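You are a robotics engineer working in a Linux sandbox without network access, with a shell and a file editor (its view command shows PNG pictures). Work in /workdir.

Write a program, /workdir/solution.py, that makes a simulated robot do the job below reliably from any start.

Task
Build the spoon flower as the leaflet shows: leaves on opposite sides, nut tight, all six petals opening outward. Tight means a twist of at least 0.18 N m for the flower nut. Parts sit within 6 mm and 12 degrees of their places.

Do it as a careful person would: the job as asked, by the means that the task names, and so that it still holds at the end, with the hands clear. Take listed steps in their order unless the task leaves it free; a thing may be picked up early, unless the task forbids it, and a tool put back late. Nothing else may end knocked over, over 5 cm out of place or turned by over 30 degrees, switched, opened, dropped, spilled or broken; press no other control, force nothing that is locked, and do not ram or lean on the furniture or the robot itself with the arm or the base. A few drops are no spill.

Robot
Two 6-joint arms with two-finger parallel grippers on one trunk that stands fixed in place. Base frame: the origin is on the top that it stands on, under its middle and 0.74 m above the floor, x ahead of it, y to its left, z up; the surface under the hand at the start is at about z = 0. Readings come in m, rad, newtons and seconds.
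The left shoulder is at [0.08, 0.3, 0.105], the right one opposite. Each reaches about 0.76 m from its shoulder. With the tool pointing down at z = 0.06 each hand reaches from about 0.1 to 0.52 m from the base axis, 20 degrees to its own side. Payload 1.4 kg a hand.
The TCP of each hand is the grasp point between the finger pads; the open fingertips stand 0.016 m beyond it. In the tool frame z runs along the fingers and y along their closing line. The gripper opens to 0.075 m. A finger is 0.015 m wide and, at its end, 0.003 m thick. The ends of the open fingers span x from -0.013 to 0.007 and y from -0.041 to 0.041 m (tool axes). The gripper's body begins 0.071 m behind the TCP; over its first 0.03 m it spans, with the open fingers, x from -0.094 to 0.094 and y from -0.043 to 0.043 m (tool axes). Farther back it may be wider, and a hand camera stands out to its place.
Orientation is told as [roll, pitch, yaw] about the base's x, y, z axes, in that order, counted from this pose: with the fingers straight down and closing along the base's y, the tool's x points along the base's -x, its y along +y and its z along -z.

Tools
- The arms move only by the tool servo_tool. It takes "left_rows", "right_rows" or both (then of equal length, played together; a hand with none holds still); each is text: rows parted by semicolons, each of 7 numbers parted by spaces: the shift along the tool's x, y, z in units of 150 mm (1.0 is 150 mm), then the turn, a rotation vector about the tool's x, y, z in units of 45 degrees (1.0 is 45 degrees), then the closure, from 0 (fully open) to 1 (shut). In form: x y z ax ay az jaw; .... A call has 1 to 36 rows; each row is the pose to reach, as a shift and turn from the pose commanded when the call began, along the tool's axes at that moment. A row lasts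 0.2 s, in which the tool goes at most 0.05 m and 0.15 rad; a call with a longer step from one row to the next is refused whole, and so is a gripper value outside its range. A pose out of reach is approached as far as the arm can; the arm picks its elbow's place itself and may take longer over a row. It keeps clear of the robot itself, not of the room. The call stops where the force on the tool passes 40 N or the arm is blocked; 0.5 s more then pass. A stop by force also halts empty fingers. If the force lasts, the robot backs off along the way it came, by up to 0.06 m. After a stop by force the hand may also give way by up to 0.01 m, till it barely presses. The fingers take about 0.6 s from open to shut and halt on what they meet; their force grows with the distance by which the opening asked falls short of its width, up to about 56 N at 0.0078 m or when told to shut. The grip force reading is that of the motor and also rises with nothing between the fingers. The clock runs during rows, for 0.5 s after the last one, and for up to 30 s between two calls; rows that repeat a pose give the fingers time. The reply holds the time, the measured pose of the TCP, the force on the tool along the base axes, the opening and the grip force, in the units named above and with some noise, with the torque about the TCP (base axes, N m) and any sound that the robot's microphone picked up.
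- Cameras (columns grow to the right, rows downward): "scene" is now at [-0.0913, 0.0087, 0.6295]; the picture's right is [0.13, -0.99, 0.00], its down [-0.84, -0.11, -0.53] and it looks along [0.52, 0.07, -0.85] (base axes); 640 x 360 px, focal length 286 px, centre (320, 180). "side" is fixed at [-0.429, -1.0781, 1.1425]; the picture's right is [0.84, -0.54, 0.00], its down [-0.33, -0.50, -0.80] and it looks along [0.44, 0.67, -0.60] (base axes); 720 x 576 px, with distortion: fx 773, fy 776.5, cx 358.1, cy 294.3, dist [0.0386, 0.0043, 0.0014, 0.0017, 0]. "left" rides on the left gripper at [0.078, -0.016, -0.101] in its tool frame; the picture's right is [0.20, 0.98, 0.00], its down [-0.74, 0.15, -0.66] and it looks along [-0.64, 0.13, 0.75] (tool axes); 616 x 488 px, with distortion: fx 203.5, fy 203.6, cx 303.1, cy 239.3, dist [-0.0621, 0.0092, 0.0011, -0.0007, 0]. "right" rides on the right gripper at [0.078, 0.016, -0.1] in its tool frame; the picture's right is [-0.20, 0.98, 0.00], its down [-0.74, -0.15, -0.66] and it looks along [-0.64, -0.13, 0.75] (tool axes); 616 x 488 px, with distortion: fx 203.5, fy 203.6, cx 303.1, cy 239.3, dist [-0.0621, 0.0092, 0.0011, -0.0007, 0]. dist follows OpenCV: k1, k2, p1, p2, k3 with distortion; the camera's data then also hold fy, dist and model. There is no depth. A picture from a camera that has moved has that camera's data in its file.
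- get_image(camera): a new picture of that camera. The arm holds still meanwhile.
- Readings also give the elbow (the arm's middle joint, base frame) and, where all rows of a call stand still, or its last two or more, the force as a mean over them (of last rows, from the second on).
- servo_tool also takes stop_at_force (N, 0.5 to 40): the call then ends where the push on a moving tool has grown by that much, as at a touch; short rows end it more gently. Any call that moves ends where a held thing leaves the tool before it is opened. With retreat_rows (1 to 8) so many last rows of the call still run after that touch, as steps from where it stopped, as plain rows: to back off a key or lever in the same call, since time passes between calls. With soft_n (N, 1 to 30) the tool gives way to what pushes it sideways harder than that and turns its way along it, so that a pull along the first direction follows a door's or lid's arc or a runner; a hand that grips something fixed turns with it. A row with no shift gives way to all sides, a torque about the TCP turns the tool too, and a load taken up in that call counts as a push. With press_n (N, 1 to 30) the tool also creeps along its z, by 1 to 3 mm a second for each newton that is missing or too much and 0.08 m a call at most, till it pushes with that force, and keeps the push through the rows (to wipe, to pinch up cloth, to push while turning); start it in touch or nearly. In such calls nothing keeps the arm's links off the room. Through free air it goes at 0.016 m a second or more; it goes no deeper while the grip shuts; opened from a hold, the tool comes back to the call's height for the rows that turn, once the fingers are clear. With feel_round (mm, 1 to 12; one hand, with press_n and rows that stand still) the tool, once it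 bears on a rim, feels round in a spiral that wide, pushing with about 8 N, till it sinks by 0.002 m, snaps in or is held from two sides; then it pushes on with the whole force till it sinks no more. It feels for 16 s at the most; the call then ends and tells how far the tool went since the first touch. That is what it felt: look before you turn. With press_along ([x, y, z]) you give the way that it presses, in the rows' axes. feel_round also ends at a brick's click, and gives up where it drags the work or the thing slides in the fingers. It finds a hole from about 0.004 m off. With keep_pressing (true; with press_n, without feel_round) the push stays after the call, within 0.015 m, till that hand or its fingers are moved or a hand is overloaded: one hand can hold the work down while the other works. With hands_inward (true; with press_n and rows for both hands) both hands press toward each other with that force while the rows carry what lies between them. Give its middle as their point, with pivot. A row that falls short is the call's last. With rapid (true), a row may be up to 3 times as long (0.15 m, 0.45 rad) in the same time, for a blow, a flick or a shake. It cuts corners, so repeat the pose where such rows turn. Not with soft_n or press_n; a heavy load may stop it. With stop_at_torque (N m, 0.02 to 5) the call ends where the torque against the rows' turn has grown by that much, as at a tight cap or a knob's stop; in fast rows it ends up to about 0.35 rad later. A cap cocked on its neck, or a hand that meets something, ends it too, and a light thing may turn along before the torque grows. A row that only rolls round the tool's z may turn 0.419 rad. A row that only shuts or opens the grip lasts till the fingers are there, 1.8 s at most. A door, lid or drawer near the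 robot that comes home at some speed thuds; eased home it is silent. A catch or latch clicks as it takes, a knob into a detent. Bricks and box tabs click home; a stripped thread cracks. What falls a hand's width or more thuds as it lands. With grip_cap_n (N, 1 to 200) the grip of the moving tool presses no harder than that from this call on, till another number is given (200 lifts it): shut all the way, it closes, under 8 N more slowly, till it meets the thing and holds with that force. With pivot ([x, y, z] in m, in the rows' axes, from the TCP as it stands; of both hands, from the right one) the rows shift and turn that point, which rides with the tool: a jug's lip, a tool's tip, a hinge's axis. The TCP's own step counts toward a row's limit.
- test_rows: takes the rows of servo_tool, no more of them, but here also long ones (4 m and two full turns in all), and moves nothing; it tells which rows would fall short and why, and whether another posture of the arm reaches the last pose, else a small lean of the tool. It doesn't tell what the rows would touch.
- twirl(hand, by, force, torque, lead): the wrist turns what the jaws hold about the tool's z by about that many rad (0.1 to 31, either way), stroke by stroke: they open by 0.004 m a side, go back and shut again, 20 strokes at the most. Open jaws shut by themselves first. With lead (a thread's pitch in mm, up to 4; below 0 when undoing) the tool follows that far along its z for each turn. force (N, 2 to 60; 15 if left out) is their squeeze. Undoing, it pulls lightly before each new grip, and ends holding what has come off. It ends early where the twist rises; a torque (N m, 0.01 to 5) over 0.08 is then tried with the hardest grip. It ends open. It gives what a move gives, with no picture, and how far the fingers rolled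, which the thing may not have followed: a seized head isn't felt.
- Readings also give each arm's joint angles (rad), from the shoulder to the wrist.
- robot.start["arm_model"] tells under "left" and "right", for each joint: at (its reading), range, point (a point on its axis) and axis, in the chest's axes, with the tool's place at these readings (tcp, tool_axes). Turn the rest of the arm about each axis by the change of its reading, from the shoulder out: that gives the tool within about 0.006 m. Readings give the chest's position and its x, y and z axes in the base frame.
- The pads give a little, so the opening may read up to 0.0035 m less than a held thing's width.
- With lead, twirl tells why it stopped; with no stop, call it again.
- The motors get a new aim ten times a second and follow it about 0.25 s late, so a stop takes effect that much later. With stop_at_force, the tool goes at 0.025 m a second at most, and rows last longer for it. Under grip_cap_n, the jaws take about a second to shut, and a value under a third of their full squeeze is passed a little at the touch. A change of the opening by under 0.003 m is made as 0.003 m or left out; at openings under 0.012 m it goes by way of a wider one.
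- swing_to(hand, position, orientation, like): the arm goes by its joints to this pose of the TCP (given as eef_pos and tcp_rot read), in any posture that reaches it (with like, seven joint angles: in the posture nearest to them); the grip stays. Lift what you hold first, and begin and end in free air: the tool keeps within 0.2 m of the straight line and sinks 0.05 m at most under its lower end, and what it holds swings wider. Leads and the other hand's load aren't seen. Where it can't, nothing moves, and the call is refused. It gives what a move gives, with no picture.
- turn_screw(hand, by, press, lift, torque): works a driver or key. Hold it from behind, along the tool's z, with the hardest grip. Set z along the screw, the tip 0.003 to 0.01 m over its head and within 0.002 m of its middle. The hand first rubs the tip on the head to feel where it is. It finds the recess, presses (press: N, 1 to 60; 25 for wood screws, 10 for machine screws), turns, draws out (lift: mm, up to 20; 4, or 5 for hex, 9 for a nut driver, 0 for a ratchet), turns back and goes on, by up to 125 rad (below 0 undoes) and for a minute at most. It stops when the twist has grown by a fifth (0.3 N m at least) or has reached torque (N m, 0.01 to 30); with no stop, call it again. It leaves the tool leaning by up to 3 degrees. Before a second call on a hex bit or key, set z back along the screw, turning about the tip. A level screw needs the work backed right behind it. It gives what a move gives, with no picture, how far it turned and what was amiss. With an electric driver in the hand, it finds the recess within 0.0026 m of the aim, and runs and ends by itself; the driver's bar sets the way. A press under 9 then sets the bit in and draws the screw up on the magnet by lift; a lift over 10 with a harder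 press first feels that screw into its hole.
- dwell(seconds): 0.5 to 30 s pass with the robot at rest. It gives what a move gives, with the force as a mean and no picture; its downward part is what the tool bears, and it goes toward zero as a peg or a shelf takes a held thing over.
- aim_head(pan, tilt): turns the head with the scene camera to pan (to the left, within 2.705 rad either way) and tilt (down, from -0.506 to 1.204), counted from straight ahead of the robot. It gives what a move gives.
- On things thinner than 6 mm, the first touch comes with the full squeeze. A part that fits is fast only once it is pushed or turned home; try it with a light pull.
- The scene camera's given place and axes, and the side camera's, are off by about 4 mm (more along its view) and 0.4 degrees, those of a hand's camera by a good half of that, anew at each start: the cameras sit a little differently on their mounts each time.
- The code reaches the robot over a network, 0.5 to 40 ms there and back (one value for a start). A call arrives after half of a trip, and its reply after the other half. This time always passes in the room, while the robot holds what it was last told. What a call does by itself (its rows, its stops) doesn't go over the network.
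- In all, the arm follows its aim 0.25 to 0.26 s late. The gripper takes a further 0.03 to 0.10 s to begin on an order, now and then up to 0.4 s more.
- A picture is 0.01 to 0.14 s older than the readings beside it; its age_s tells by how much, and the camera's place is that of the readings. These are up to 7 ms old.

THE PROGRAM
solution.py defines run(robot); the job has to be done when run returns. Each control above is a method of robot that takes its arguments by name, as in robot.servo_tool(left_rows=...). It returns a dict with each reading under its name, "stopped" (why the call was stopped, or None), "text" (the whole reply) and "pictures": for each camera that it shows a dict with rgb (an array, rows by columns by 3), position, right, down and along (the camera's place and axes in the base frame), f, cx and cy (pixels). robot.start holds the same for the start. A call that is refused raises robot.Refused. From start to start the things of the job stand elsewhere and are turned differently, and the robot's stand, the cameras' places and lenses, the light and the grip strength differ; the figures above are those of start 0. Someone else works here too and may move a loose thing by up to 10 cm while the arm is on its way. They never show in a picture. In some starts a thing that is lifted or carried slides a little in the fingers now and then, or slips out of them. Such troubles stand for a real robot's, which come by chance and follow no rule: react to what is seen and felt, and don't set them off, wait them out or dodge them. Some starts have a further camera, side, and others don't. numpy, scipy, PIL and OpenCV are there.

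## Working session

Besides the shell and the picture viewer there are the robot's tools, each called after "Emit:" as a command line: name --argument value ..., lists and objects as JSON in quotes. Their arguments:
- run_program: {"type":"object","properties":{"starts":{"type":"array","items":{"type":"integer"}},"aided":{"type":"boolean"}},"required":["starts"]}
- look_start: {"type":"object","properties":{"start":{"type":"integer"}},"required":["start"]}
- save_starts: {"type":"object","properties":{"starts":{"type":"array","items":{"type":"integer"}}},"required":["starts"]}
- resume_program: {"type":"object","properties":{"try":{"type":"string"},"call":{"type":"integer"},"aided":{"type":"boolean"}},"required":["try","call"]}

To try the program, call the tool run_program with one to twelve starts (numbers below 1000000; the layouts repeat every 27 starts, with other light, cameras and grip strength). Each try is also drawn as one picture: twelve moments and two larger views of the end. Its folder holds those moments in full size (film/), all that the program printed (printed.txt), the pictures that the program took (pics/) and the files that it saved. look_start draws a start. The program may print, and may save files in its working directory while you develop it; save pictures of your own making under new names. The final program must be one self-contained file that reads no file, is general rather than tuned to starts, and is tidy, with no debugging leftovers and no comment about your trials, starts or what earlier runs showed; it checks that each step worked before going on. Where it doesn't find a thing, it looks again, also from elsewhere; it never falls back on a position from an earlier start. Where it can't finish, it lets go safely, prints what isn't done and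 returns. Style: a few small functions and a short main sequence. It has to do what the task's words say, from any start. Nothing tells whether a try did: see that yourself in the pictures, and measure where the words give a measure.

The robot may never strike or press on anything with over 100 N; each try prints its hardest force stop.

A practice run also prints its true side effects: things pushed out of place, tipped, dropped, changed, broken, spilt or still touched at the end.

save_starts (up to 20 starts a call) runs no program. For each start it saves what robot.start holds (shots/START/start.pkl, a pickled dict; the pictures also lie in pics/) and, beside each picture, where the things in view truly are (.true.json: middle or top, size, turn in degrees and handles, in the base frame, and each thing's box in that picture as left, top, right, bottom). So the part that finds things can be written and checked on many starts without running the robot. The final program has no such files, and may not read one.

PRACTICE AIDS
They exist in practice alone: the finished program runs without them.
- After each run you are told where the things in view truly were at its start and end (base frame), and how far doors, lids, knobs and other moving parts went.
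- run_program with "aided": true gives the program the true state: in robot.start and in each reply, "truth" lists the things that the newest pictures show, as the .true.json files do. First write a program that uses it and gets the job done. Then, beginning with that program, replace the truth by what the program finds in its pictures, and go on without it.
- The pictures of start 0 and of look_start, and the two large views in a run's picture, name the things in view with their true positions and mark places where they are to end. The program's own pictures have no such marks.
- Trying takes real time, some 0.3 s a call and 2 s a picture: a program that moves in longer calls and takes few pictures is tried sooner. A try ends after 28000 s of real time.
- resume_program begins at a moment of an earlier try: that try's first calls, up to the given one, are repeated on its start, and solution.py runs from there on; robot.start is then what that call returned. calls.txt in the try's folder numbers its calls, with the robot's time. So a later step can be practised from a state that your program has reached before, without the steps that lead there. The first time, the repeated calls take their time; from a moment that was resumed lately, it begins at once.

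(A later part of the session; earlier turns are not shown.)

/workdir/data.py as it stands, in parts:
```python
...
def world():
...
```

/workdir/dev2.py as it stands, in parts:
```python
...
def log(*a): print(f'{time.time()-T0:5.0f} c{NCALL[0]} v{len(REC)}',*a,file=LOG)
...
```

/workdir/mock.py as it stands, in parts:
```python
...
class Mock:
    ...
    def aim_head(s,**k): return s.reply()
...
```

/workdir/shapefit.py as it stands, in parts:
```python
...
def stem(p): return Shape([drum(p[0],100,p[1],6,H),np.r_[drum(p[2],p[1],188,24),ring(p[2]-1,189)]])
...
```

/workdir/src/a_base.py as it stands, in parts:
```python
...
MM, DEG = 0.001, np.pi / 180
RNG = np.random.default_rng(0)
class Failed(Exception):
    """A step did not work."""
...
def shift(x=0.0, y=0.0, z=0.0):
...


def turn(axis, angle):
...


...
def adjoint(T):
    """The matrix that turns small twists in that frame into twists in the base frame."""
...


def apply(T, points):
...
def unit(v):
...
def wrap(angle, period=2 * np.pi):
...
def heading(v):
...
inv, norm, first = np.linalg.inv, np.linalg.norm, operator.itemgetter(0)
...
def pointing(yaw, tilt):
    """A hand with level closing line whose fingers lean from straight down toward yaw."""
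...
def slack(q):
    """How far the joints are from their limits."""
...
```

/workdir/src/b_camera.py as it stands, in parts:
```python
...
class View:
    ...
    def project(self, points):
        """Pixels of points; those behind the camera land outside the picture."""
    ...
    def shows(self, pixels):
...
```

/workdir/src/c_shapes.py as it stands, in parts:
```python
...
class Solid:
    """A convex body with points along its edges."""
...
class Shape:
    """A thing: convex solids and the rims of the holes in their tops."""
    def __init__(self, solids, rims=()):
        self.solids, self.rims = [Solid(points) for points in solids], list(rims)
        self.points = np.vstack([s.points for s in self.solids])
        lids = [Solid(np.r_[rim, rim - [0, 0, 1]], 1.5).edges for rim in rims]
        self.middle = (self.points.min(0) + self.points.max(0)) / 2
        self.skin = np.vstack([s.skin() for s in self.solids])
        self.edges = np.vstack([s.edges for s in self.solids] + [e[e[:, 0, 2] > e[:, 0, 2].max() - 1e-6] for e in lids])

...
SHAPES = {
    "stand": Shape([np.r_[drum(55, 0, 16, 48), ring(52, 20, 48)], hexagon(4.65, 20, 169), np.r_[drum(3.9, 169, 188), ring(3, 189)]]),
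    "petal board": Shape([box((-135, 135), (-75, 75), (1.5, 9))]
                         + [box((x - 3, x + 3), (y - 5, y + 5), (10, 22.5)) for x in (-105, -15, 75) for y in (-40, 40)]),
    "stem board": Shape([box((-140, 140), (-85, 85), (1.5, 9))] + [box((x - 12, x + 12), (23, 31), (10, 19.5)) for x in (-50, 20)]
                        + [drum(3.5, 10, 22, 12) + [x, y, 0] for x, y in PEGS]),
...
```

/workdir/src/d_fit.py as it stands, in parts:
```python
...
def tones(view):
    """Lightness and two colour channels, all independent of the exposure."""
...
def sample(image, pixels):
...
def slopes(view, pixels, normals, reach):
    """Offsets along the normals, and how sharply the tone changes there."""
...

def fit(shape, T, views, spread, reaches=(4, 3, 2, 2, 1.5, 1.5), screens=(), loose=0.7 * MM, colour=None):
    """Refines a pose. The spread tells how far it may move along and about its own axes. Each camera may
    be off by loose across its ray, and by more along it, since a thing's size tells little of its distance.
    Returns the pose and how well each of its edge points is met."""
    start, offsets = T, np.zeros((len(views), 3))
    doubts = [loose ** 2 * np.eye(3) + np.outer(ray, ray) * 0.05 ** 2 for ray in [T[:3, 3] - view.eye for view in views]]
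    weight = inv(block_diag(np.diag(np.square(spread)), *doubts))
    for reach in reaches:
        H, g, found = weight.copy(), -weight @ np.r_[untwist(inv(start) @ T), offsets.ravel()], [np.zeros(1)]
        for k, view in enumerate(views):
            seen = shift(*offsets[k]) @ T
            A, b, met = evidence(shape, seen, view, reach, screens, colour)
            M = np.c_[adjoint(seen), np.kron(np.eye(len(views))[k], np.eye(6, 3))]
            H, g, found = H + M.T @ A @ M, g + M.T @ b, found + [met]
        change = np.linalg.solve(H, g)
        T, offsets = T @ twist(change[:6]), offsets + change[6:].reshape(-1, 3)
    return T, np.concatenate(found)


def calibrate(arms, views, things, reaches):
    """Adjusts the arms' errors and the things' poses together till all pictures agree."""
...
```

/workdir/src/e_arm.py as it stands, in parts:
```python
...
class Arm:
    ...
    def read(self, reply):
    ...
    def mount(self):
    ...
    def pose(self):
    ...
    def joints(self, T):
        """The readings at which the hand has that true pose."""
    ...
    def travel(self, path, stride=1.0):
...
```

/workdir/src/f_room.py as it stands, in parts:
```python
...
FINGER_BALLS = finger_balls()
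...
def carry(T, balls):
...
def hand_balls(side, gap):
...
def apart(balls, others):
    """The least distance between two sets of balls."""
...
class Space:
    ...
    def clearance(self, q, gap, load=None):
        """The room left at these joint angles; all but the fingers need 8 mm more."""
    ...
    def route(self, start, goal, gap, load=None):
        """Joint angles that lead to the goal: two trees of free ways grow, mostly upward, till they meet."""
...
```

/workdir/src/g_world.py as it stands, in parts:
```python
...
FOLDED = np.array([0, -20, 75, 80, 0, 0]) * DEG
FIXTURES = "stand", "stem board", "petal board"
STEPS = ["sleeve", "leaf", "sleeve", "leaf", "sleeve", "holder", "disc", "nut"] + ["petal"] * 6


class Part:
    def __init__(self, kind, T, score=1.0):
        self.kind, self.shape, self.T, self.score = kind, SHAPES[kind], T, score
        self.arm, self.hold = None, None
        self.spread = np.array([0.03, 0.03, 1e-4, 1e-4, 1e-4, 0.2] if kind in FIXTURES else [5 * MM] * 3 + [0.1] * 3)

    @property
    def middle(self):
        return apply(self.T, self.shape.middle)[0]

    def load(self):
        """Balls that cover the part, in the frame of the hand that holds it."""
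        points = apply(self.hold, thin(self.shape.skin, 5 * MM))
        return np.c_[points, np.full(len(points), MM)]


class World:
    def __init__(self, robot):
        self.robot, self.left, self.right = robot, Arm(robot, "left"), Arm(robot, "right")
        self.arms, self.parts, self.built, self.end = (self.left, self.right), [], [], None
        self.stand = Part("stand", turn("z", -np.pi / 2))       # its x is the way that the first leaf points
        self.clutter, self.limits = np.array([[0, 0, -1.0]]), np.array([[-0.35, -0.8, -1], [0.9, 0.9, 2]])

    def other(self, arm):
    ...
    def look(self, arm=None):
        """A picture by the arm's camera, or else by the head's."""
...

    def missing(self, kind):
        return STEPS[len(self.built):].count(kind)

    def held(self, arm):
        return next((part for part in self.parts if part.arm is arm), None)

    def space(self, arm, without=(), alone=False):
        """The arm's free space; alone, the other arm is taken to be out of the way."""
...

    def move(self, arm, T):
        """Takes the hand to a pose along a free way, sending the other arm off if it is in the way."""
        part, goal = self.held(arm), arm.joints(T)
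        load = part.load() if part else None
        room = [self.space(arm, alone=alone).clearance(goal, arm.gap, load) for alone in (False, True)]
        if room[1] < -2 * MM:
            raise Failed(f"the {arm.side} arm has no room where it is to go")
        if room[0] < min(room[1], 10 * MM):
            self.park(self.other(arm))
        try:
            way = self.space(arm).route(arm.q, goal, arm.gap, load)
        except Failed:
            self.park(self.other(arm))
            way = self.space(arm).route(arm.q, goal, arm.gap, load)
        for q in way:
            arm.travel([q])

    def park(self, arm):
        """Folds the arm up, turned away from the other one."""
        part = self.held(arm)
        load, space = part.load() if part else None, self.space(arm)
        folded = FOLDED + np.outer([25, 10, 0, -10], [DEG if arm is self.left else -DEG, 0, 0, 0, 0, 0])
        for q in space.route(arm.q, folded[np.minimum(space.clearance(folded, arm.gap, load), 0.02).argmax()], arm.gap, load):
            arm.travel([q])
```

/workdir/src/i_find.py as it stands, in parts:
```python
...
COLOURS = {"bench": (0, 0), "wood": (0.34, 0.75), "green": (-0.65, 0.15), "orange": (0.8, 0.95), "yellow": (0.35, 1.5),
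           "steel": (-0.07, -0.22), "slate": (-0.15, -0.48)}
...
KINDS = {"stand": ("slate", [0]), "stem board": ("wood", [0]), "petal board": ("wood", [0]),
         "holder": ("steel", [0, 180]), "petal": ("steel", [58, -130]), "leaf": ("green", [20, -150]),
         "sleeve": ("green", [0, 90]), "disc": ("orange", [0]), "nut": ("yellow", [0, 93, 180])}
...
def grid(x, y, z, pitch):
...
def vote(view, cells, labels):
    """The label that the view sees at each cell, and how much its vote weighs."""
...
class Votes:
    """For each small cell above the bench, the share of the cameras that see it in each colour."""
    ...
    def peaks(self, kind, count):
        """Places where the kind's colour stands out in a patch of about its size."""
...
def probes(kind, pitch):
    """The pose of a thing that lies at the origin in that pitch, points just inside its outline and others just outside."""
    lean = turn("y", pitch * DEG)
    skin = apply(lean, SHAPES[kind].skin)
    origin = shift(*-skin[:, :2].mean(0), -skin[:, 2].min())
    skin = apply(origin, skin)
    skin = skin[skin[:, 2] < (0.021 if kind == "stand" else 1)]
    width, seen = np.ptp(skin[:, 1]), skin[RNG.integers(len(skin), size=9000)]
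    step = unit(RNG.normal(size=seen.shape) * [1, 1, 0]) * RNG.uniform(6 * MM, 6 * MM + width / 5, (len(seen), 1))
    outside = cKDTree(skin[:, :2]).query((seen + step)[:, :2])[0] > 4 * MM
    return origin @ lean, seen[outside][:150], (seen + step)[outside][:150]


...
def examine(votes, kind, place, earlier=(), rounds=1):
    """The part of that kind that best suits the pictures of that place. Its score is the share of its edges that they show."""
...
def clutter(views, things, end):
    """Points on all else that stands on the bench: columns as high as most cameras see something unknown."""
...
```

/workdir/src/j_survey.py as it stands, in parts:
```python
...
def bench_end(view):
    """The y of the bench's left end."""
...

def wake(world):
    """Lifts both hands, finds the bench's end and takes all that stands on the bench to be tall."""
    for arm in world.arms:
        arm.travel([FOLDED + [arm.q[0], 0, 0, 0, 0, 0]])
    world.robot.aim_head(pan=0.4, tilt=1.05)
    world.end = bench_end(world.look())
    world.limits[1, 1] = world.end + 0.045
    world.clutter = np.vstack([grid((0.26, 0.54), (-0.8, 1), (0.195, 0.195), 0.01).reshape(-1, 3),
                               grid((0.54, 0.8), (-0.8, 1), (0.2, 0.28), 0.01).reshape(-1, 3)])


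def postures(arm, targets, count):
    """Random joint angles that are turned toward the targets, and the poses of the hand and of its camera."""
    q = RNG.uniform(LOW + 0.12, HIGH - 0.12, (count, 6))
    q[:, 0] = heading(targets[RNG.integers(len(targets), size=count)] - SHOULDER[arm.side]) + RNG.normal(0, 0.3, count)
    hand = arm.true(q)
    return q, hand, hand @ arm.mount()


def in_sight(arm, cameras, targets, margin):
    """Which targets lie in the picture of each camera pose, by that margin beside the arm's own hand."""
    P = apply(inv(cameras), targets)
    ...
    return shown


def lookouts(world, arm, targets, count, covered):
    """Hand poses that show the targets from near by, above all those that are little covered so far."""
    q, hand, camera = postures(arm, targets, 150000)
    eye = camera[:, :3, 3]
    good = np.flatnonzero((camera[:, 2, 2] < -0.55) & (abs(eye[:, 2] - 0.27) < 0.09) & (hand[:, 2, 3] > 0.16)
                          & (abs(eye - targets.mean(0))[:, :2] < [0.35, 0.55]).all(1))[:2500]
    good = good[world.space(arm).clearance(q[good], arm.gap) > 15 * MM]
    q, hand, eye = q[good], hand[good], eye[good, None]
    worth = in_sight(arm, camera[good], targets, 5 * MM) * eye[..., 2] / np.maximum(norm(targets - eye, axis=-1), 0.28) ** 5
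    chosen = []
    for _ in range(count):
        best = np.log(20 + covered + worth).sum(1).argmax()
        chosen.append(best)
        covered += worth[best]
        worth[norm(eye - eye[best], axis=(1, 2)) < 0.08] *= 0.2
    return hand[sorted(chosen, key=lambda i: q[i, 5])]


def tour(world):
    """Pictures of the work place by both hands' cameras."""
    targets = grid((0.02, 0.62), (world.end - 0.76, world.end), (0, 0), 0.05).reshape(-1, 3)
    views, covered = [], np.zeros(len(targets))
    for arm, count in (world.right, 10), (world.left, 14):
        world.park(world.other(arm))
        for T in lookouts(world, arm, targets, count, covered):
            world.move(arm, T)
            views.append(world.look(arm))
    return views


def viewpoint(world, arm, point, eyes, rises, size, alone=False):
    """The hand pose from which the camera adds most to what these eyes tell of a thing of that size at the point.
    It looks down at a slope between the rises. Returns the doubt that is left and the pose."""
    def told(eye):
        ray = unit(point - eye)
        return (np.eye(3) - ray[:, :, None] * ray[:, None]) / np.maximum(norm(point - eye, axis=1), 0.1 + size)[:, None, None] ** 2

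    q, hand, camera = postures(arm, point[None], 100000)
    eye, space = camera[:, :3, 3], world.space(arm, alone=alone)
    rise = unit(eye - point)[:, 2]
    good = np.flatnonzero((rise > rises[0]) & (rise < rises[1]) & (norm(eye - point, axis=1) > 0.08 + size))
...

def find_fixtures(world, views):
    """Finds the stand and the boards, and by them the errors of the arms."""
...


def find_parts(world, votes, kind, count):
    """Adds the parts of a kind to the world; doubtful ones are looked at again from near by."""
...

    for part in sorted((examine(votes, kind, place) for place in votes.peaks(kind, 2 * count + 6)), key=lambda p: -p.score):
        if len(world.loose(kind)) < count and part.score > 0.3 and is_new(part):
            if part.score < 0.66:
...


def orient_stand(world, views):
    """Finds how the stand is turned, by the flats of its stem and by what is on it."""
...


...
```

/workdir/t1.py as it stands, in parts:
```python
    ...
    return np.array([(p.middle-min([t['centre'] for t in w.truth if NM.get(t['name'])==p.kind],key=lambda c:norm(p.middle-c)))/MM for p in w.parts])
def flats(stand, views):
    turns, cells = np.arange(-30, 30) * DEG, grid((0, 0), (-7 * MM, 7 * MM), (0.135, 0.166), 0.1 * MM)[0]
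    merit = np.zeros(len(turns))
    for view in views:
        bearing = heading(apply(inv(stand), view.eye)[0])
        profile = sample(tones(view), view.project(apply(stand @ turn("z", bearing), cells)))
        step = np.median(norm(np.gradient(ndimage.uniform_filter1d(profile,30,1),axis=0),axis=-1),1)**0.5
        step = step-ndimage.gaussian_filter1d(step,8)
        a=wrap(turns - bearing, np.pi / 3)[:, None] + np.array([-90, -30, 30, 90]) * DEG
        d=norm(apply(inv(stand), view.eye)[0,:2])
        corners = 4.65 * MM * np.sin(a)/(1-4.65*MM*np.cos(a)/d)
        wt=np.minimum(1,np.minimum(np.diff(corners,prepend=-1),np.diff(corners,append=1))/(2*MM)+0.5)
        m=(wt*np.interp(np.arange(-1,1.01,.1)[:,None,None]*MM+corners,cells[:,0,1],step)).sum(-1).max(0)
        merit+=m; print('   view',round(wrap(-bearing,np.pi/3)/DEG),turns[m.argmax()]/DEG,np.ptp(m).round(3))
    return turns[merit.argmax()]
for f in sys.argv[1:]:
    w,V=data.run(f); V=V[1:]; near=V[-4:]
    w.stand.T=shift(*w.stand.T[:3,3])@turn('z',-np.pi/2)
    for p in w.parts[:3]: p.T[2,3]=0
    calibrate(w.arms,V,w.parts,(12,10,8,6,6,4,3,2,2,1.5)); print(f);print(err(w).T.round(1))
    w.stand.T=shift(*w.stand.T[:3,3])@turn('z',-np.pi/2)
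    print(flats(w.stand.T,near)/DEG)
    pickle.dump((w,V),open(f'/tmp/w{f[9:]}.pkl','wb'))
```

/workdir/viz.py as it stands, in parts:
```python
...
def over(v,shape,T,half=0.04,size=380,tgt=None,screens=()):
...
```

```bash
cd /workdir; for r in 028 029 030 031 032; do echo "== $r"; tail -n 22 runs/${r}_start25/printed.txt | cut -c1-170; done; grep -n "def main" -B22 -A22 runs/032_start25/solution.py | tail -50 | cut -c1-260
```

```text
== 028
  File "solution.py", line 891, in run
    try: main(w,w.left,w.right)
         ~~~~^^^^^^^^^^^^^^^^^^
  File "solution.py", line 898, in main
    thread(w,loose(w,'disc')[0],np.arange(0,360,10),25,(0.012,0.018))
    ~~~~~~^^^^^^^^^^^^^^^^^^^^^^^^^^^^^^^^^^^^^^^^^^^^^^^^^^^^^^^^^^^
  File "solution.py", line 882, in thread
    fetch(w,part,g[ok],sc.max(0)[ok]); q=L.joints(P@inv(part.hold)); P=P[(np.minimum(slack(q)/DEG,8)-abs(q[...,4])/DEG*0.02).argmax()]
    ~~~~~^^^^^^^^^^^^^^^^^^^^^^^^^^^^
  File "solution.py", line 864, in fetch
    t=time.time(); a,g,place=better_place(w,part,wanted); print('stage',place[:2,3],time.time()-t); take(w,a,part,g); put(w,a,part,place)
                                                                                                    ~~~~^^^^^^^^^^^^
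  File "solution.py", line 853, in take
    G=part.T@g; U=shift(z=LIFT)@G; a.grip(WIDTH[part.kind]+SPARE); w.move(a,U); a.settle(U,1.5*MM); N=shift(z=0.008)@G; a.glide(U,N,0.004); a.settle(N,1.5*MM,5); a.glide(
                                                                   ~~~~~~^^^^^
  File "solution.py", line 737, in move
    way = self.space(arm).route(arm.q, goal, arm.gap, load)
  File "solution.py", line 683, in route
    raise Failed(f"no free way for the {side} arm")
<run_path>.Failed: no free way for the right arm
== 029
 nut [0.358, 0.093, 0.202] -40.0 2
time_s: 632.6
left_eef_pos: [0.3522, 0.0914, 0.2215]
left_tcp_rot: [-0.003, -0.541, 0.112]
left_contact_force: [1.4, -2.0, 3.0]
left_wrist_torque: [-0.01, 0.05, -0.05]
left_finger_gap: 0.0251
left_finger_force: 26.8
left_joint angles: [0.717, 0.155, 0.0, 1.293, 1.304, 1.957, 0.75]
left_elbow: [0.1059, 0.2599, 0.3661]
right_eef_pos: [0.2745, -0.4005, 0.3428]
right_tcp_rot: [-0.002, -0.792, -0.442]
right_contact_force: [-0.2, 0.1, -0.6]
right_wrist_torque: [-0.07, -0.03, -0.04]
right_finger_gap: 0.0422
right_finger_force: 0.0
right_joint angles: [-0.435, -0.347, 0.0, 1.309, 1.388, 1.578, 0.005]
right_elbow: [-0.0032, -0.271, 0.3531]
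left joints allow a turn about the tool's z of: [2.967, -1.222]
chest position: [0.0002, 0.0001, 0.105]
chest axes: [[1.0, 0.0, 0.0], [0.0, 1.0, 0.0], [0.0, 0.0, 1.0]]
head pan, tilt: [0.01, 1.052]
== 030
 nut [0.36, 0.095, 0.198] -39.0 0
time_s: 629.0
left_eef_pos: [0.3552, 0.0941, 0.2177]
left_tcp_rot: [-0.017, -0.51, 0.148]
left_contact_force: [1.3, -2.1, 3.2]
left_wrist_torque: [0.12, 0.07, 0.02]
left_finger_gap: 0.0251
left_finger_force: 26.5
left_joint angles: [0.693, 0.171, 0.0, 1.283, 1.318, 1.929, 0.768]
left_elbow: [0.1099, 0.2592, 0.3648]
right_eef_pos: [0.2742, -0.3994, 0.3437]
right_tcp_rot: [-0.002, -0.791, -0.44]
right_contact_force: [0.3, 0.1, -0.4]
right_wrist_torque: [-0.02, -0.06, -0.03]
right_finger_gap: 0.0419
right_finger_force: 0.0
right_joint angles: [-0.429, -0.346, 0.0, 1.3, 1.395, 1.58, 0.007]
right_elbow: [-0.003, -0.2712, 0.3529]
left joints allow a turn about the tool's z of: [2.967, -1.222]
chest position: [0.0002, 0.0001, 0.105]
chest axes: [[1.0, 0.0, 0.0], [0.0, 1.0, 0.0], [0.0, 0.0, 1.0]]
head pan, tilt: [0.01, 1.052]
== 031
15 parts
0 Z -1.1 e [-0.25 -1.03  1.07 -0.98 -0.89 -1.32] tq [0.01, 0.15, 0.09] F [-2.8, 0.4, -2.8] [] nut [0.36, 0.095, 0.198] -129.0 0
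1 Z -2.2 e [-0.15 -0.94  0.97 -0.78 -0.9  -1.41] tq [0.03, 0.17, 0.1] F [-2.1, 1.7, -0.2] [] nut [0.36, 0.095, 0.198] 143.0 0
2 Z -3.2 e [-0.29 -0.98  1.01 -0.87 -1.13 -1.43] tq [-0.01, 0.16, 0.08] F [-2.3, 0.4, 0.6] [] nut [0.36, 0.095, 0.197] 55.0 0
3 Z -4.7 e [-0.23 -0.98  1.09 -0.87 -1.06 -1.34] tq [0.06, 0.08, 0.07] F [-2.8, 0.3, -0.9] [] nut [0.36, 0.095, 0.197] -32.0 0
4 Z -5.7 e [-0.23 -0.88  0.89 -0.77 -0.84 -1.1 ] tq [0.06, 0.11, 0.12] F [-3.5, 0.5, 0.7] [] nut [0.36, 0.095, 0.197] -118.0 0
5 Z -6.6 e [-0.27 -0.67  0.5  -0.29 -1.13 -1.39] tq [-0.05, 0.07, 0.11] F [-2.5, 1.1, -0.5] [] nut [0.36, 0.095, 0.197] 158.0 0
6 Z -9.0 e [-0.23 -1.03  1.37 -1.13 -1.   -1.26] tq [0.02, 0.16, 0.09] F [-1.6, 0.4, -0.6] [] nut [0.36, 0.095, 0.196] 72.0 0
7 Z -9.1 e [-0.21 -0.78  0.53 -0.46 -0.95 -1.39] tq [-0.07, 0.01, 0.1] F [-3.7, 1.6, 0.1] [] nut [0.36, 0.095, 0.196] -18.0 0
 flower stand [0.36, 0.095, 0.095] -90.0 0
== 032
10 dz 0.3 e [-0.3 -0.9  1.  -1.4 -1.5 -3. ] tq 0.06 [] nut [0.36, 0.095, 0.192] 75.0 0
11 dz 0.2 e [-0.3 -0.9  1.1 -1.5 -1.5 -2.9] tq 0.06 [] nut [0.36, 0.095, 0.192] -15.0 0
12 dz 0.3 e [-0.2 -1.2  1.4 -1.9 -1.4 -2.8] tq 0.09 [] nut [0.36, 0.095, 0.192] -105.0 0
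13 dz -0.2 e [-0.3 -0.6  0.8 -1.  -1.5 -2.7] tq 0.08 [] nut [0.36, 0.095, 0.192] 165.0 0
14 dz -0.2 e [-0.3 -1.1  1.4 -1.9 -1.3 -2.9] tq 0.06 [] nut [0.36, 0.095, 0.191] 75.0 0
15 dz 0.0 e [-0.1 -0.7  0.9 -1.1 -1.1 -2. ] tq 0.1 [] nut [0.36, 0.095, 0.191] -15.0 0
16 dz 0.3 e [-0.3 -1.1  1.3 -1.6 -1.9 -3.8] tq 0.24 [] nut [0.36, 0.095, 0.191] -70.0 0
17 dz 0.2 e [-0.4 -1.1  1.5 -2.3 -1.3 -3.7] tq 0.26 [] nut [0.36, 0.095, 0.191] -72.0 0
Traceback (most recent call last):
  File "solution.py", line 906, in run
    try: main(w,w.left,w.right)
         ~~~~^^^^^^^^^^^^^^^^^^
  File "solution.py", line 917, in main
    q=L.joints(np.array([at(p,Z) for p in np.linspace(45,-45,16)[1:]])); L.send(q)
                                                                         ~~~~~~^^^
  File "solution.py", line 530, in send
    raise Failed(f"the {self.side} arm stopped: {reason}")
<run_path>.Failed: the left arm stopped: stopped in row 15 (left hand): the held thing left the tool; the commanded pose is now the measured one
889-    for dz in steps:
890-        B=shift(z=-dz)@A; L.glide(B0,B,0.0015); B0=B; print('  ',dz,(L.pose-B)[:3,3]/MM,L.reply['left_contact_force'])
891-        if (L.pose-B)[2,3]>stop: break
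892-    return B
893-def thread(w,part,yaws,prefer,depths,let=True):
894-    L=w.left; g=grasps(part.kind); P=shift(0.36,0.095,0.194)@turn('z',np.array(yaws)*DEG); q=L.joints(P[:,None]@g)
895-    tilt=np.arccos(-g[:,2,2])/DEG; sl=np.minimum(slack(q),slack(L.joints(shift(z=0.012)@P[:,None]@g)))/DEG
896-    sc=np.minimum(sl,8)-abs(tilt-prefer)*0.1-abs(q[...,4])/DEG*0.02; ok=sl.max(0)>4
897-    fetch(w,part,g[ok],sc.max(0)[ok]); q=L.joints(P@inv(part.hold)); P=P[(np.minimum(slack(q)/DEG,8)-abs(q[...,4])/DEG*0.02).argmax()]
898-    A=P@inv(part.hold); w.move(L,shift(z=0.012)@A); L.settle(A); snap(L,P[:3,3],part.kind,shapes=[(part.kind,L.pose@part.hold),('stand',w.stand.T)])
899-    A=peck(L,A,depths[0]); B=lower(L,A,depths[1:],z0=depths[0]); snap(L,L.pose[:3,3],'low',0.06)
900-    if let:
901-        L.grip(WIDTH[part.kind]+SPARE); part.arm=None; w.robot.dwell(seconds=0.5); part.T=truth_pose(tell(w,part.kind,(L.pose@part.hold)[:3,3]-[0,0,0.005]))[1]; part.built=True; L.glide(B,B@shift(z=-0.045),0.01)
902-    return B
903-def loose(w,k): return [p for p in w.parts if p.kind==k and not p.built]
904-def run(robot):
905-    w=setup(robot)
906-    try: main(w,w.left,w.right)
907-    finally:
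908-        if IMS: mont(IMS,6,'/workdir/v/a.png',1,LAB)
909-
910-
911:def main(w,L,R):
912-    L.grip(0.037); C=shift(0.36,0.095,0); rad=heading(np.array([0.30,-0.205])); Z=0.196+0.006
913-    at=lambda psi,z: C@shift(z=z)@pointing(rad+psi*DEG,30*DEG)@inv(PAD)
914-    L.settle(at(45,Z))
915-    for k in range(21):
916-        L.grip(0,20)
917-        q=L.joints(np.array([at(p,Z) for p in np.linspace(45,-45,16)[1:]])); L.send(q)
918-        e=(L.q-q[-1])/DEG; r=L.reply; d=untwist(inv(at(-45,Z))@L.pose@PAD@inv(PAD)); t=tell(w,'nut',[0.36,0.095,0.2],f"{k} dz {(L.pose-at(-45,Z))[2,3]/MM:.1f} e {e.round(1)} tq {r['left_wrist_torque'][2]} {[(k,v) for k,v in r.items() if 'sound' in k or 'he
919-        L.grip(0.037); L.wiggle(L.joints(np.array([at(p,Z) for p in np.linspace(-45,45,12)[1:]])),2.3,4)
920-    tell(w,'flower stand',[0.36,0.095,0.1])
```

```bash
cd /workdir; cp -r src old/src_v2; python3 - <<'EOF'
def sub(p,old,new,count=1):
    s=open(p).read(); assert old in s,(p,old); open(p,'w').write(s.replace(old,new,count))
def between(p,a,b,new):
    s=open(p).read(); i=s.index(a); j=s.index(b,i) if b else len(s); open(p,'w').write(s[:i]+new+s[j:])

between('src/d_fit.py','def fit(','    for reach in reaches:','''def fit(shape, T, views, spread, reaches=(4, 3, 2, 2, 1.5, 1.5), screens=(), loose=0.7 * MM, colour=None, frame=None):
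    """Refines a pose. The spread tells how far it may move along and about the frame's axes, or else its own.
    Each camera may be off by loose across its ray, and by more along it, since a thing's size tells little of
    its distance. Returns the pose and how well each of its edge points is met."""
    start, offsets, middle = T, np.zeros((len(views), 3)), apply(T, shape.edges[:, 0].mean(0))[0]
    axes = adjoint(np.eye(4) if frame is None else inv(T) @ frame) * spread
    doubts = [loose ** 2 * np.eye(3) + np.outer(ray, ray) * 0.05 ** 2 for ray in [middle - view.eye for view in views]]
    weight = inv(block_diag(axes @ axes.T, *doubts))
''')

between('src/g_world.py','FIXTURES =','class Part','''FIXTURES = "stand", "stem board", "petal board"
# The steps of the leaflet: the part, its height on the stand in mm and its turn in degrees.
STEPS = [("sleeve", 20, 0), ("leaf", 56, 0), ("sleeve", 68, 0), ("leaf", 104, 180), ("sleeve", 116, 0), ("holder", 152, 0),
         ("disc", 170, 0), ("nut", 178, 0)] + [("petal", 155.5, yaw) for yaw in (0, 120, 240, 60, 180, 300)]
LEAF, HOLDER, NUT = 1, 5, 7


''')
sub('src/g_world.py','self.arm, self.hold = None, None','self.arm, self.hold, self.width = None, None, None')
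sub('src/g_world.py','''        self.arms, self.parts, self.built, self.end = (self.left, self.right), [], [], None
''','''        self.arms, self.parts, self.end = (self.left, self.right), [], None
        self.built, self.tight = {}, False                      # for each step done, its part's pose on the stand
''')
between('src/g_world.py','    def missing','    def held','''    def to_do(self):
        return [step for step in range(len(STEPS)) if step not in self.built]

    def seat(self, step):
        """Where the part of a step belongs."""
        kind, height, yaw = STEPS[step]
        if kind == "petal":
            return self.stand.T @ turn("z", heading(self.built[HOLDER][:3, 0]) + yaw * DEG) @ shift(20.5 * MM, 0, height * MM)
        return self.stand.T @ turn("z", yaw * DEG) @ shift(z=height * MM)

    def record(self, step, T):
        """Notes that the part of a step sits on the stand in that pose, or for None that it does not."""
        self.built.pop(step, None)
        if T is not None:
            self.built[step] = inv(self.stand.T) @ T
        pieces = [(SHAPES["stand"], np.eye(4))] + [(SHAPES[STEPS[k][0]], pose) for k, pose in self.built.items()]
        self.stand.shape = Shape([apply(pose, solid.points) / MM for shape, pose in pieces for solid in shape.solids],
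                                 [apply(pose, rim * MM) / MM for shape, pose in pieces for rim in shape.rims])

''')
between('src/g_world.py','    def move','    def park','''    def move(self, arm, T, shoo=True):
        """Takes the hand to a pose along a free way. With shoo, the other arm is sent off if it is in the way."""
        part, goal = self.held(arm), arm.joints(T)
        load = part.load() if part else None
        room = [self.space(arm, alone=alone).clearance(goal, arm.gap, load) for alone in (False, True)]
        if room[1] < -3 * MM:
            raise Failed(f"the {arm.side} arm has no room where it is to go")
        if shoo and room[0] < min(room[1], 10 * MM):
            self.park(self.other(arm))
        try:
            way = self.space(arm).route(arm.q, goal, arm.gap, load)
        except Failed:
            if not shoo:
                raise
            self.park(self.other(arm))
            way = self.space(arm).route(arm.q, goal, arm.gap, load)
        for q in way:
            arm.travel([q])

''')
# rims are level: keep the upper edges of each lid
sub('src/c_shapes.py','''        lids = [Solid(np.r_[rim, rim - [0, 0, 1]], 1.5).edges for rim in rims]
''','''        lids = [Solid(np.r_[rim, rim - [0, 0, 10]], 1.5).edges for rim in rims]
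''')
sub('src/c_shapes.py','''[e[e[:, 0, 2] > e[:, 0, 2].max() - 1e-6] for e in lids]''','''[e[(abs(e[:, 1, 2]) < 0.5) & (e[:, 0, 2] > e[:, 0, 2].mean())]
                                                                 for e in lids]''')
EOF
cat > src/h_grasp.py <<'EOF'
# ---------------------------------------------------------------- choosing a grasp

PAD = shift(2 * MM, 0, 11.5 * MM)      # the spot on the finger pads that meets a part
SPARE, LIFT = 12 * MM, 35 * MM         # how much wider than a part the fingers open, and from how far they come
AROUND, OVER = range(0, 360, 12), range(-180, 180, 6)
# How a part is held to be mounted: its width there, the spots, and the hand's headings, tilts and best tilt.
MAIN_GRASPS = {"sleeve": (16, [(0, 0, 25)], AROUND, range(0, 91, 9), 54),
               "leaf": (18, [(0, 0, 6), (0, 0, 8.5)], (-150, -30, 30, 150), range(-20, 66, 5), 55),
               "holder": (47.2, [(0, 0, 12.5)], range(30, 360, 60), range(-10, 46, 5), 25),
               "disc": (30, [(0, 0, 7.7)], AROUND, range(0, 41, 5), 20),
               "nut": (25, [(0, 0, 19)], AROUND, range(20, 41, 5), 30),
               "petal": (36, [(21.3, 0, 50.1)], (0, 180), range(-180, 180, 4), 58)}
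# How it is held so that the other hand can take it over.
OTHER_GRASPS = {"sleeve": (16, [(0, 0, 7)], AROUND, range(90, 181, 9), 120),
                "leaf": (6, [(22, 0, 9.5)], (0, 180), OVER, 150),
                "holder": (52, [(0, 0, 2)], AROUND, range(135, 181, 9), 180),
                "disc": (30, [(0, 0, 0.3)], AROUND, range(140, 181, 8), 180),
                "nut": (15.6, [(0, 0, 5)], AROUND, range(72, 181, 9), 135),
                "petal": (6, [(0, 0, 9), (0, 0, 21)], (0, 180), OVER, 90)}


class Grasps:
    """Poses of the hand in a part's frame, the merit of each, and how wide the part is there."""

    def __init__(self, poses, merit, width):
        self.poses, self.merit, self.width = poses, merit, width

    def rated(self, room, least=-2 * MM):
        """Those that have at least that much room, which adds to their merit; the best come first."""
        merit = self.merit + np.minimum(room, 4 * MM) + 3 * np.minimum(room - MM, 0)
        order = np.argsort(-merit)
        order = order[room[order] >= least]
        return Grasps(self.poses[order], merit[order], self.width)

    def some(self, count):
        """The best and a few others."""
        keep = np.unique(np.geomspace(1, len(self.merit), count).astype(int)) - 1 if len(self.merit) > count else slice(None)
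        return Grasps(self.poses[keep], self.merit[keep], self.width)

    @property
    def best(self):
        return self.merit.max(initial=-np.inf)


@functools.cache
def grasps(kind, main=True):
    width, spots, yaws, tilts, best = (MAIN_GRASPS if main else OTHER_GRASPS)[kind]
    poses = np.array([shift(*np.array(spot) * MM) @ pointing(yaw * DEG, tilt * DEG) @ inv(PAD)
                      for spot in spots for yaw in yaws for tilt in tilts])
    balls = carry(poses, hand_balls("left", (width + 4) * MM))
    poses = poses[(cKDTree(SHAPES[kind].skin).query(balls[..., :3])[0] - balls[..., 3]).min(1) > MM]
    return Grasps(poses, -abs(np.arccos(-poses[:, 2, 2].clip(-1, 1)) / DEG - best) * 0.05 * MM, width * MM)


def room_along(space, stations):
    """The least clearance over stations, each a stack of hand poses and a gap. Near the joints' limits it counts less."""
    q = [space.arm.joints(poses) for poses, _ in stations]
    ease = np.min([slack(each) for each in q], 0)
    room = np.where(ease > 3 * DEG, (ease / DEG - 2) * 0.4 * MM, -1)
    for each, (_, gap) in zip(q, stations):
        good = room > -2 * MM
        if good.any():
            room[good] = np.minimum(room[good], space.clearance(each[good], gap))
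    return room


def to_pick(space, T, choice, least=-2 * MM):
    """The grasps with which the hand can come down on a part that lies in that pose."""
    poses, width = T @ choice.poses, choice.width
    stations = [(shift(z=lift) @ poses, width + SPARE) for lift in (0, LIFT / 3, LIFT)] + [(poses, width)]
    return choice.rated(room_along(space, stations), least)


def resting(kind, pitch):
    """The pose of a part that rests in that pitch on the bench, at the origin."""
    lean = turn("y", pitch * DEG)
    skin = apply(lean, SHAPES[kind].skin)
    return shift(*-skin[:, :2].mean(0), -skin[:, 2].min()) @ lean


def pitch_of(part):
    return max(KINDS[part.kind][1], key=lambda pitch: turn("y", pitch * DEG)[2, :3] @ part.T[2, :3])


def from_above(part, choice):
    """The grasps that keep the hand off the bench, wherever the part may lie."""
    balls = carry(resting(part.kind, pitch_of(part)) @ choice.poses, hand_balls("left", choice.width + SPARE))
    fingers, bulk = np.split(balls[..., 2] - balls[..., 3], [2 * len(FINGER_BALLS)], 1)
    return choice.rated(np.minimum(fingers.min(1), bulk.min(1) - 8 * MM), 1.5 * MM)


def free_places(space, kind, pitches):
    """Random poses in which a part could rest on the bare bench."""
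    for _ in range(1500):
        place = shift(*RNG.uniform([0.1, -0.3], [0.5, 0.45])) @ turn("z", RNG.uniform(0, 2 * np.pi))
        place = place @ resting(kind, RNG.choice(pitches))
        points = apply(place, SHAPES[kind].skin[::10])
        if space.tree.query(points)[0].min() > 22 * MM and (points < space.limits[1] - 0.1).all():
            yield place


def better_place(world, part, taker, wanted):
    """An arm, its grasps and a place to put the part, from where the taker can pick it up as wanted."""
    spaces = {arm: world.space(arm, [part], alone=True) for arm in world.arms}
    ways = [(arm, to_pick(spaces[arm], part.T, grasps(part.kind, main)).some(30)) for arm in world.arms for main in (True, False)]
    found = []
    for count, place in enumerate(free_places(spaces[taker], part.kind, [pitch_of(part)])):
        after = to_pick(spaces[taker], place, wanted.some(30), MM).best
        for arm, choice in ways:
            if choice.best > -1 and (after > -1 or count % 10 == 0):
                there = to_pick(spaces[arm], place, choice, MM)
                merit = there.best + max(after, -0.05) - norm(place[:2, 3] - [0.25, 0]) / 100
                found += [(merit, arm, there, place)] * len(there.poses[:1])
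        if count > 60 and sum(merit > -0.02 for merit, *_ in found) > 8:
            break
    if not found:
        raise Failed(f"no way to move a {part.kind}")
    return max(found, key=first)[1:]
EOF
python3 - <<'EOF'
def sub(p,old,new,count=1):
    s=open(p).read(); assert old in s,(p,old); open(p,'w').write(s.replace(old,new,count))
def between(p,a,b,new):
    s=open(p).read(); i=s.index(a); j=s.index(b,i) if b else len(s); open(p,'w').write(s[:i]+new+s[j:])
sub('src/i_find.py','''    lean = turn("y", pitch * DEG)
    skin = apply(lean, SHAPES[kind].skin)
    origin = shift(*-skin[:, :2].mean(0), -skin[:, 2].min())
    skin = apply(origin, skin)
''','''    lying = np.eye(4) if kind in FIXTURES else resting(kind, pitch)
    skin = apply(lying, SHAPES[kind].skin)
''')
sub('src/i_find.py','return origin @ lean, seen','return lying, seen')
sub('src/i_find.py','"leaf": ("green", [20, -150])','"leaf": ("green", [20, -160])')

between('src/j_survey.py','def postures','def in_sight','''def outlooks(arm, points, distances, rises):
    """Random hand poses in reach, and their cameras, that look down on one of the points from those distances and slopes."""
    def draw(low, high):
        return RNG.uniform(low, high, 30000)

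    camera = (shift(*RNG.choice(points, 30000).T) @ turn("z", draw(-np.pi, np.pi)) @ turn("y", np.arccos(-draw(*rises)))
              @ shift(z=-np.exp(draw(*np.log(distances)))) @ turn("z", draw(-np.pi, np.pi))
              @ turn("x", draw(-0.3, 0.7)) @ turn("y", draw(-0.7, 0.7)))
    camera = camera[slack(arm.joints(camera @ inv(arm.mount()))) > 0.12]
    return camera @ inv(arm.mount()), camera


''')
between('src/j_survey.py','def lookouts','def find_fixtures','''def lookouts(world, arm, targets, count, covered):
    """Hand poses that show the targets from near by, above all those that are little covered so far."""
    hand, camera = outlooks(arm, targets, (0.2, 0.42), (0.7, 1))
    q, eye = arm.joints(hand), camera[:, :3, 3]
    good = np.flatnonzero((camera[:, 2, 2] < -0.55) & (abs(eye[:, 2] - 0.27) < 0.09) & (hand[:, 2, 3] > 0.16))[:2500]
    good = good[world.space(arm).clearance(q[good], arm.gap) > 15 * MM]
    q, hand, eye = q[good], hand[good], eye[good, None]
    worth = in_sight(arm, camera[good], targets, 5 * MM) * eye[..., 2] / np.maximum(norm(targets - eye, axis=-1), 0.28) ** 5
    chosen = []
    for _ in range(count if len(good) else 0):
        best = np.log(20 + covered + worth).sum(1).argmax()
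        chosen.append(best)
        covered += worth[best]
        worth[norm(eye - eye[best], axis=(1, 2)) < 0.08] *= 0.2
    return hand[sorted(chosen, key=lambda i: q[i, 5])]


def tour(world):
    """Pictures of the work place by both hands' cameras. The hands keep above all that may stand there."""
    targets = grid((0.02, 0.62), (world.end - 0.76, world.end), (0, 0), 0.05).reshape(-1, 3)
    top = world.stand.shape.points[:, 2].max() + 6 * MM
    world.clutter = np.vstack([world.clutter, grid((0.26, 0.54), (-0.8, 1), (top, top), 0.01).reshape(-1, 3),
                               grid((0.54, 0.8), (-0.8, 1), (0.2, 0.28), 0.01).reshape(-1, 3)])
    views, covered = [], np.zeros(len(targets))
    for arm, count in (world.right, 10), (world.left, 14):
        world.park(world.other(arm))
        for T in lookouts(world, arm, targets, count, covered):
            with contextlib.suppress(Failed):
                world.move(arm, T)
                views.append(world.look(arm))
    return views


def viewpoint(space, point, eyes, rises, size):
    """The hand pose from which the camera adds most to what these eyes tell of a thing of that size at the point.
    It looks down at a slope between the rises. Returns the doubt that is left and the pose."""
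    def told(eye):
        ray = unit(point - eye)
        return (np.eye(3) - ray[:, :, None] * ray[:, None]) / np.maximum(norm(point - eye, axis=1), 0.1 + size)[:, None, None] ** 2

    arm = space.arm
    hand, camera = outlooks(arm, [point], (0.09 + size, 0.5), rises)
    good = in_sight(arm, camera, point, 20 * MM)[:, 0]
    hand, eye = hand[good], camera[good, :3, 3]
    doubt = np.trace(inv(told(np.reshape(eyes, (-1, 3))).sum(0) + told(eye) + 5 * np.eye(3)), axis1=1, axis2=2)
    for some in np.array_split(np.argsort(doubt), 1 + len(doubt) // 100):
        sight = point + unit(eye[some] - point)[:, None] * np.arange(size, 0.09 + size, 2 * MM)[:, None]
        some = some[space.tree.query(sight)[0].min(1) > 3 * MM]
        for i in some[space.clearance(arm.joints(hand[some]), arm.gap) > 10 * MM]:
            if apart(np.c_[np.linspace(point, eye[i], 60), np.zeros(60)], space.other) > 3 * MM:
                return doubt[i], hand[i]
    return np.inf, None


def look_closer(world, point, count, rises, size):
    """Near pictures of a point from different sides."""
    views = []
    for _ in range(count):
        eyes = [view.eye for view in views]
        doubt, T, arm = min(((*viewpoint(world.space(arm, alone=True), point, eyes, rises, size), arm) for arm in world.arms),
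                            key=first)
        with contextlib.suppress(Failed):
            if T is not None:
                world.move(arm, T)
                if not world.look(arm, False).shows(point):
                    world.park(world.other(arm))
                views.append(world.look(arm))
    return views


''')
sub('src/j_survey.py','''                if not world.look(arm, False).shows(point):
                    world.park(world.other(arm))
''','''                if apart(np.c_[np.linspace(point, (T @ arm.mount())[:3, 3], 30), np.full(30, size)], world.space(arm).other) < 0:
                    world.park(world.other(arm))
''')
between('src/j_survey.py','def wake','def outlooks','''def wake(world):
    """Lifts both hands and finds the bench's end."""
    for arm in world.arms:
        arm.travel([FOLDED + [arm.q[0], 0, 0, 0, 0, 0]])
    world.robot.aim_head(pan=0.4, tilt=1.05)
    world.end = bench_end(world.look())
    world.limits[1, 1] = world.end + 0.045


''')
between('src/j_survey.py','def orient_stand',None,'''def flats(stand, views):
    """How far the stem's flats are turned in the stand's frame, by the steps in tone across the stem."""
    turns, cells = np.arange(-30, 30) * DEG, grid((0, 0), (-7 * MM, 7 * MM), (0.135, 0.166), 0.1 * MM)[0]
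    merit = np.zeros(len(turns))
    for view in views:
        eye = apply(inv(stand), view.eye)[0]
        strip = sample(tones(view), view.project(apply(stand @ turn("z", heading(eye)), cells)))
        step = np.sqrt(np.median(norm(np.gradient(ndimage.uniform_filter1d(strip, 30, 1), axis=0), axis=-1), 1))
        step -= ndimage.gaussian_filter1d(step, 8)
        angles = wrap(turns - heading(eye), np.pi / 3)[:, None] + np.array([-90, -30, 30, 90]) * DEG
        corners = np.sin(angles) / (1 / (4.65 * MM) - np.cos(angles) / norm(eye[:2]))
        alone = np.minimum(np.diff(corners, prepend=-1), np.diff(corners, append=1)).clip(max=MM) / (2 * MM) + 0.5
        shifts = np.linspace(-MM, MM, 21)[:, None, None]
        merit += (alone * np.interp(corners + shifts, cells[:, 0, 1], step)).sum(-1).max(0)
    return turns[merit.argmax()]


def by_leaves(stand, votes):
    """How far the stand is turned in its frame, by where the pictures show its leaves."""
    turns, skin = np.arange(-180, 180, 2) * DEG, stand.shape.skin
    blades = skin[(norm(skin[:, :2], axis=1) > 0.035) & (abs(skin[:, 2] - 0.1) < 0.055)][::20]
    points = apply(stand.T @ turn("z", turns), blades)
    seen = [vote(view, points, view.colours) for view in votes.views]
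    return turns[sum(weight * (label == list(COLOURS).index("green")) for label, weight in seen).sum(1).argmax()]


def survey(world):
    """Looks over the bench and finds the stand, the loose parts and all that is in the way."""
    stand, views = world.stand, tour(world)
    things = find_fixtures(world, views)
    votes = Votes(views, world.end)
    stand.T = shift(*things[0].T[:2, 3]) @ turn("z", heading(stand.T[:3, 0]))
    if LEAF in world.built:
        stand.T = stand.T @ turn("z", by_leaves(stand, votes))
    earlier, world.parts = world.parts, [stand] + things[1:]
    world.clutter = clutter(views, world.parts, world.end)
    world.limits[0, 2] = 0.045          # till the loose parts are known, the hands keep above them
    kinds = [STEPS[step][0] for step in world.to_do()]
    for kind in "holder", "petal", "leaf", "sleeve", "disc", "nut":
        if kind in kinds:
            find_parts(world, votes, kind, kinds.count(kind), [part.T for part in earlier if part.kind == kind])
    near = look_closer(world, apply(stand.T, [0, 0, 0.16])[0], 4, (0.1, 0.6), 0.035 if HOLDER in world.built else 0.012)
    world.limits[0, 2] = -1
    calibrate(world.arms, votes.views + near, world.parts, (12, 10, 8, 6, 4, 3, 2, 2, 1.5))
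    yaw = heading(stand.T[:3, 0])
    if LEAF not in world.built:
        yaw = wrap(yaw + flats(stand.T, near) + np.pi / 2, np.pi / 3) - np.pi / 2
    stand.T = shift(*stand.T[:3, 3]) @ turn("z", yaw)
    world.clutter = clutter(views, world.parts, world.end)
''')
sub('src/j_survey.py','def find_parts(world, votes, kind, count):','def find_parts(world, votes, kind, count, earlier):')
sub('src/j_survey.py','''    for part in sorted((examine(votes, kind, place) for place in votes.peaks(kind, 2 * count + 6)), key=lambda p: -p.score):
''','''    places = votes.peaks(kind, 2 * count + 6)
    guesses = [examine(votes, kind, p, [T for T in earlier if norm(apply(T, SHAPES[kind].middle) - p) < 0.025]) for p in places]
    for part in sorted(guesses, key=lambda each: -each.score):
''')
EOF
grep -n "def __init__(self, arm, other" -A8 src/f_room.py
```

```text
55:    def __init__(self, arm, other, points, limits):
56-        self.arm, self.tree, self.limits = arm, cKDTree(points), limits
57-        self.other = np.array([[0, 0, -9, 0]])
58-        if other:
59-            hand, links = body(other, other.q, other.gap)
60-            self.other = np.vstack([hand[:2 * len(FINGER_BALLS):7], hand[2 * len(FINGER_BALLS):], links])
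61-
62-    def free(self, balls):
63-        """How far the balls are from the things and from the bench."""
```

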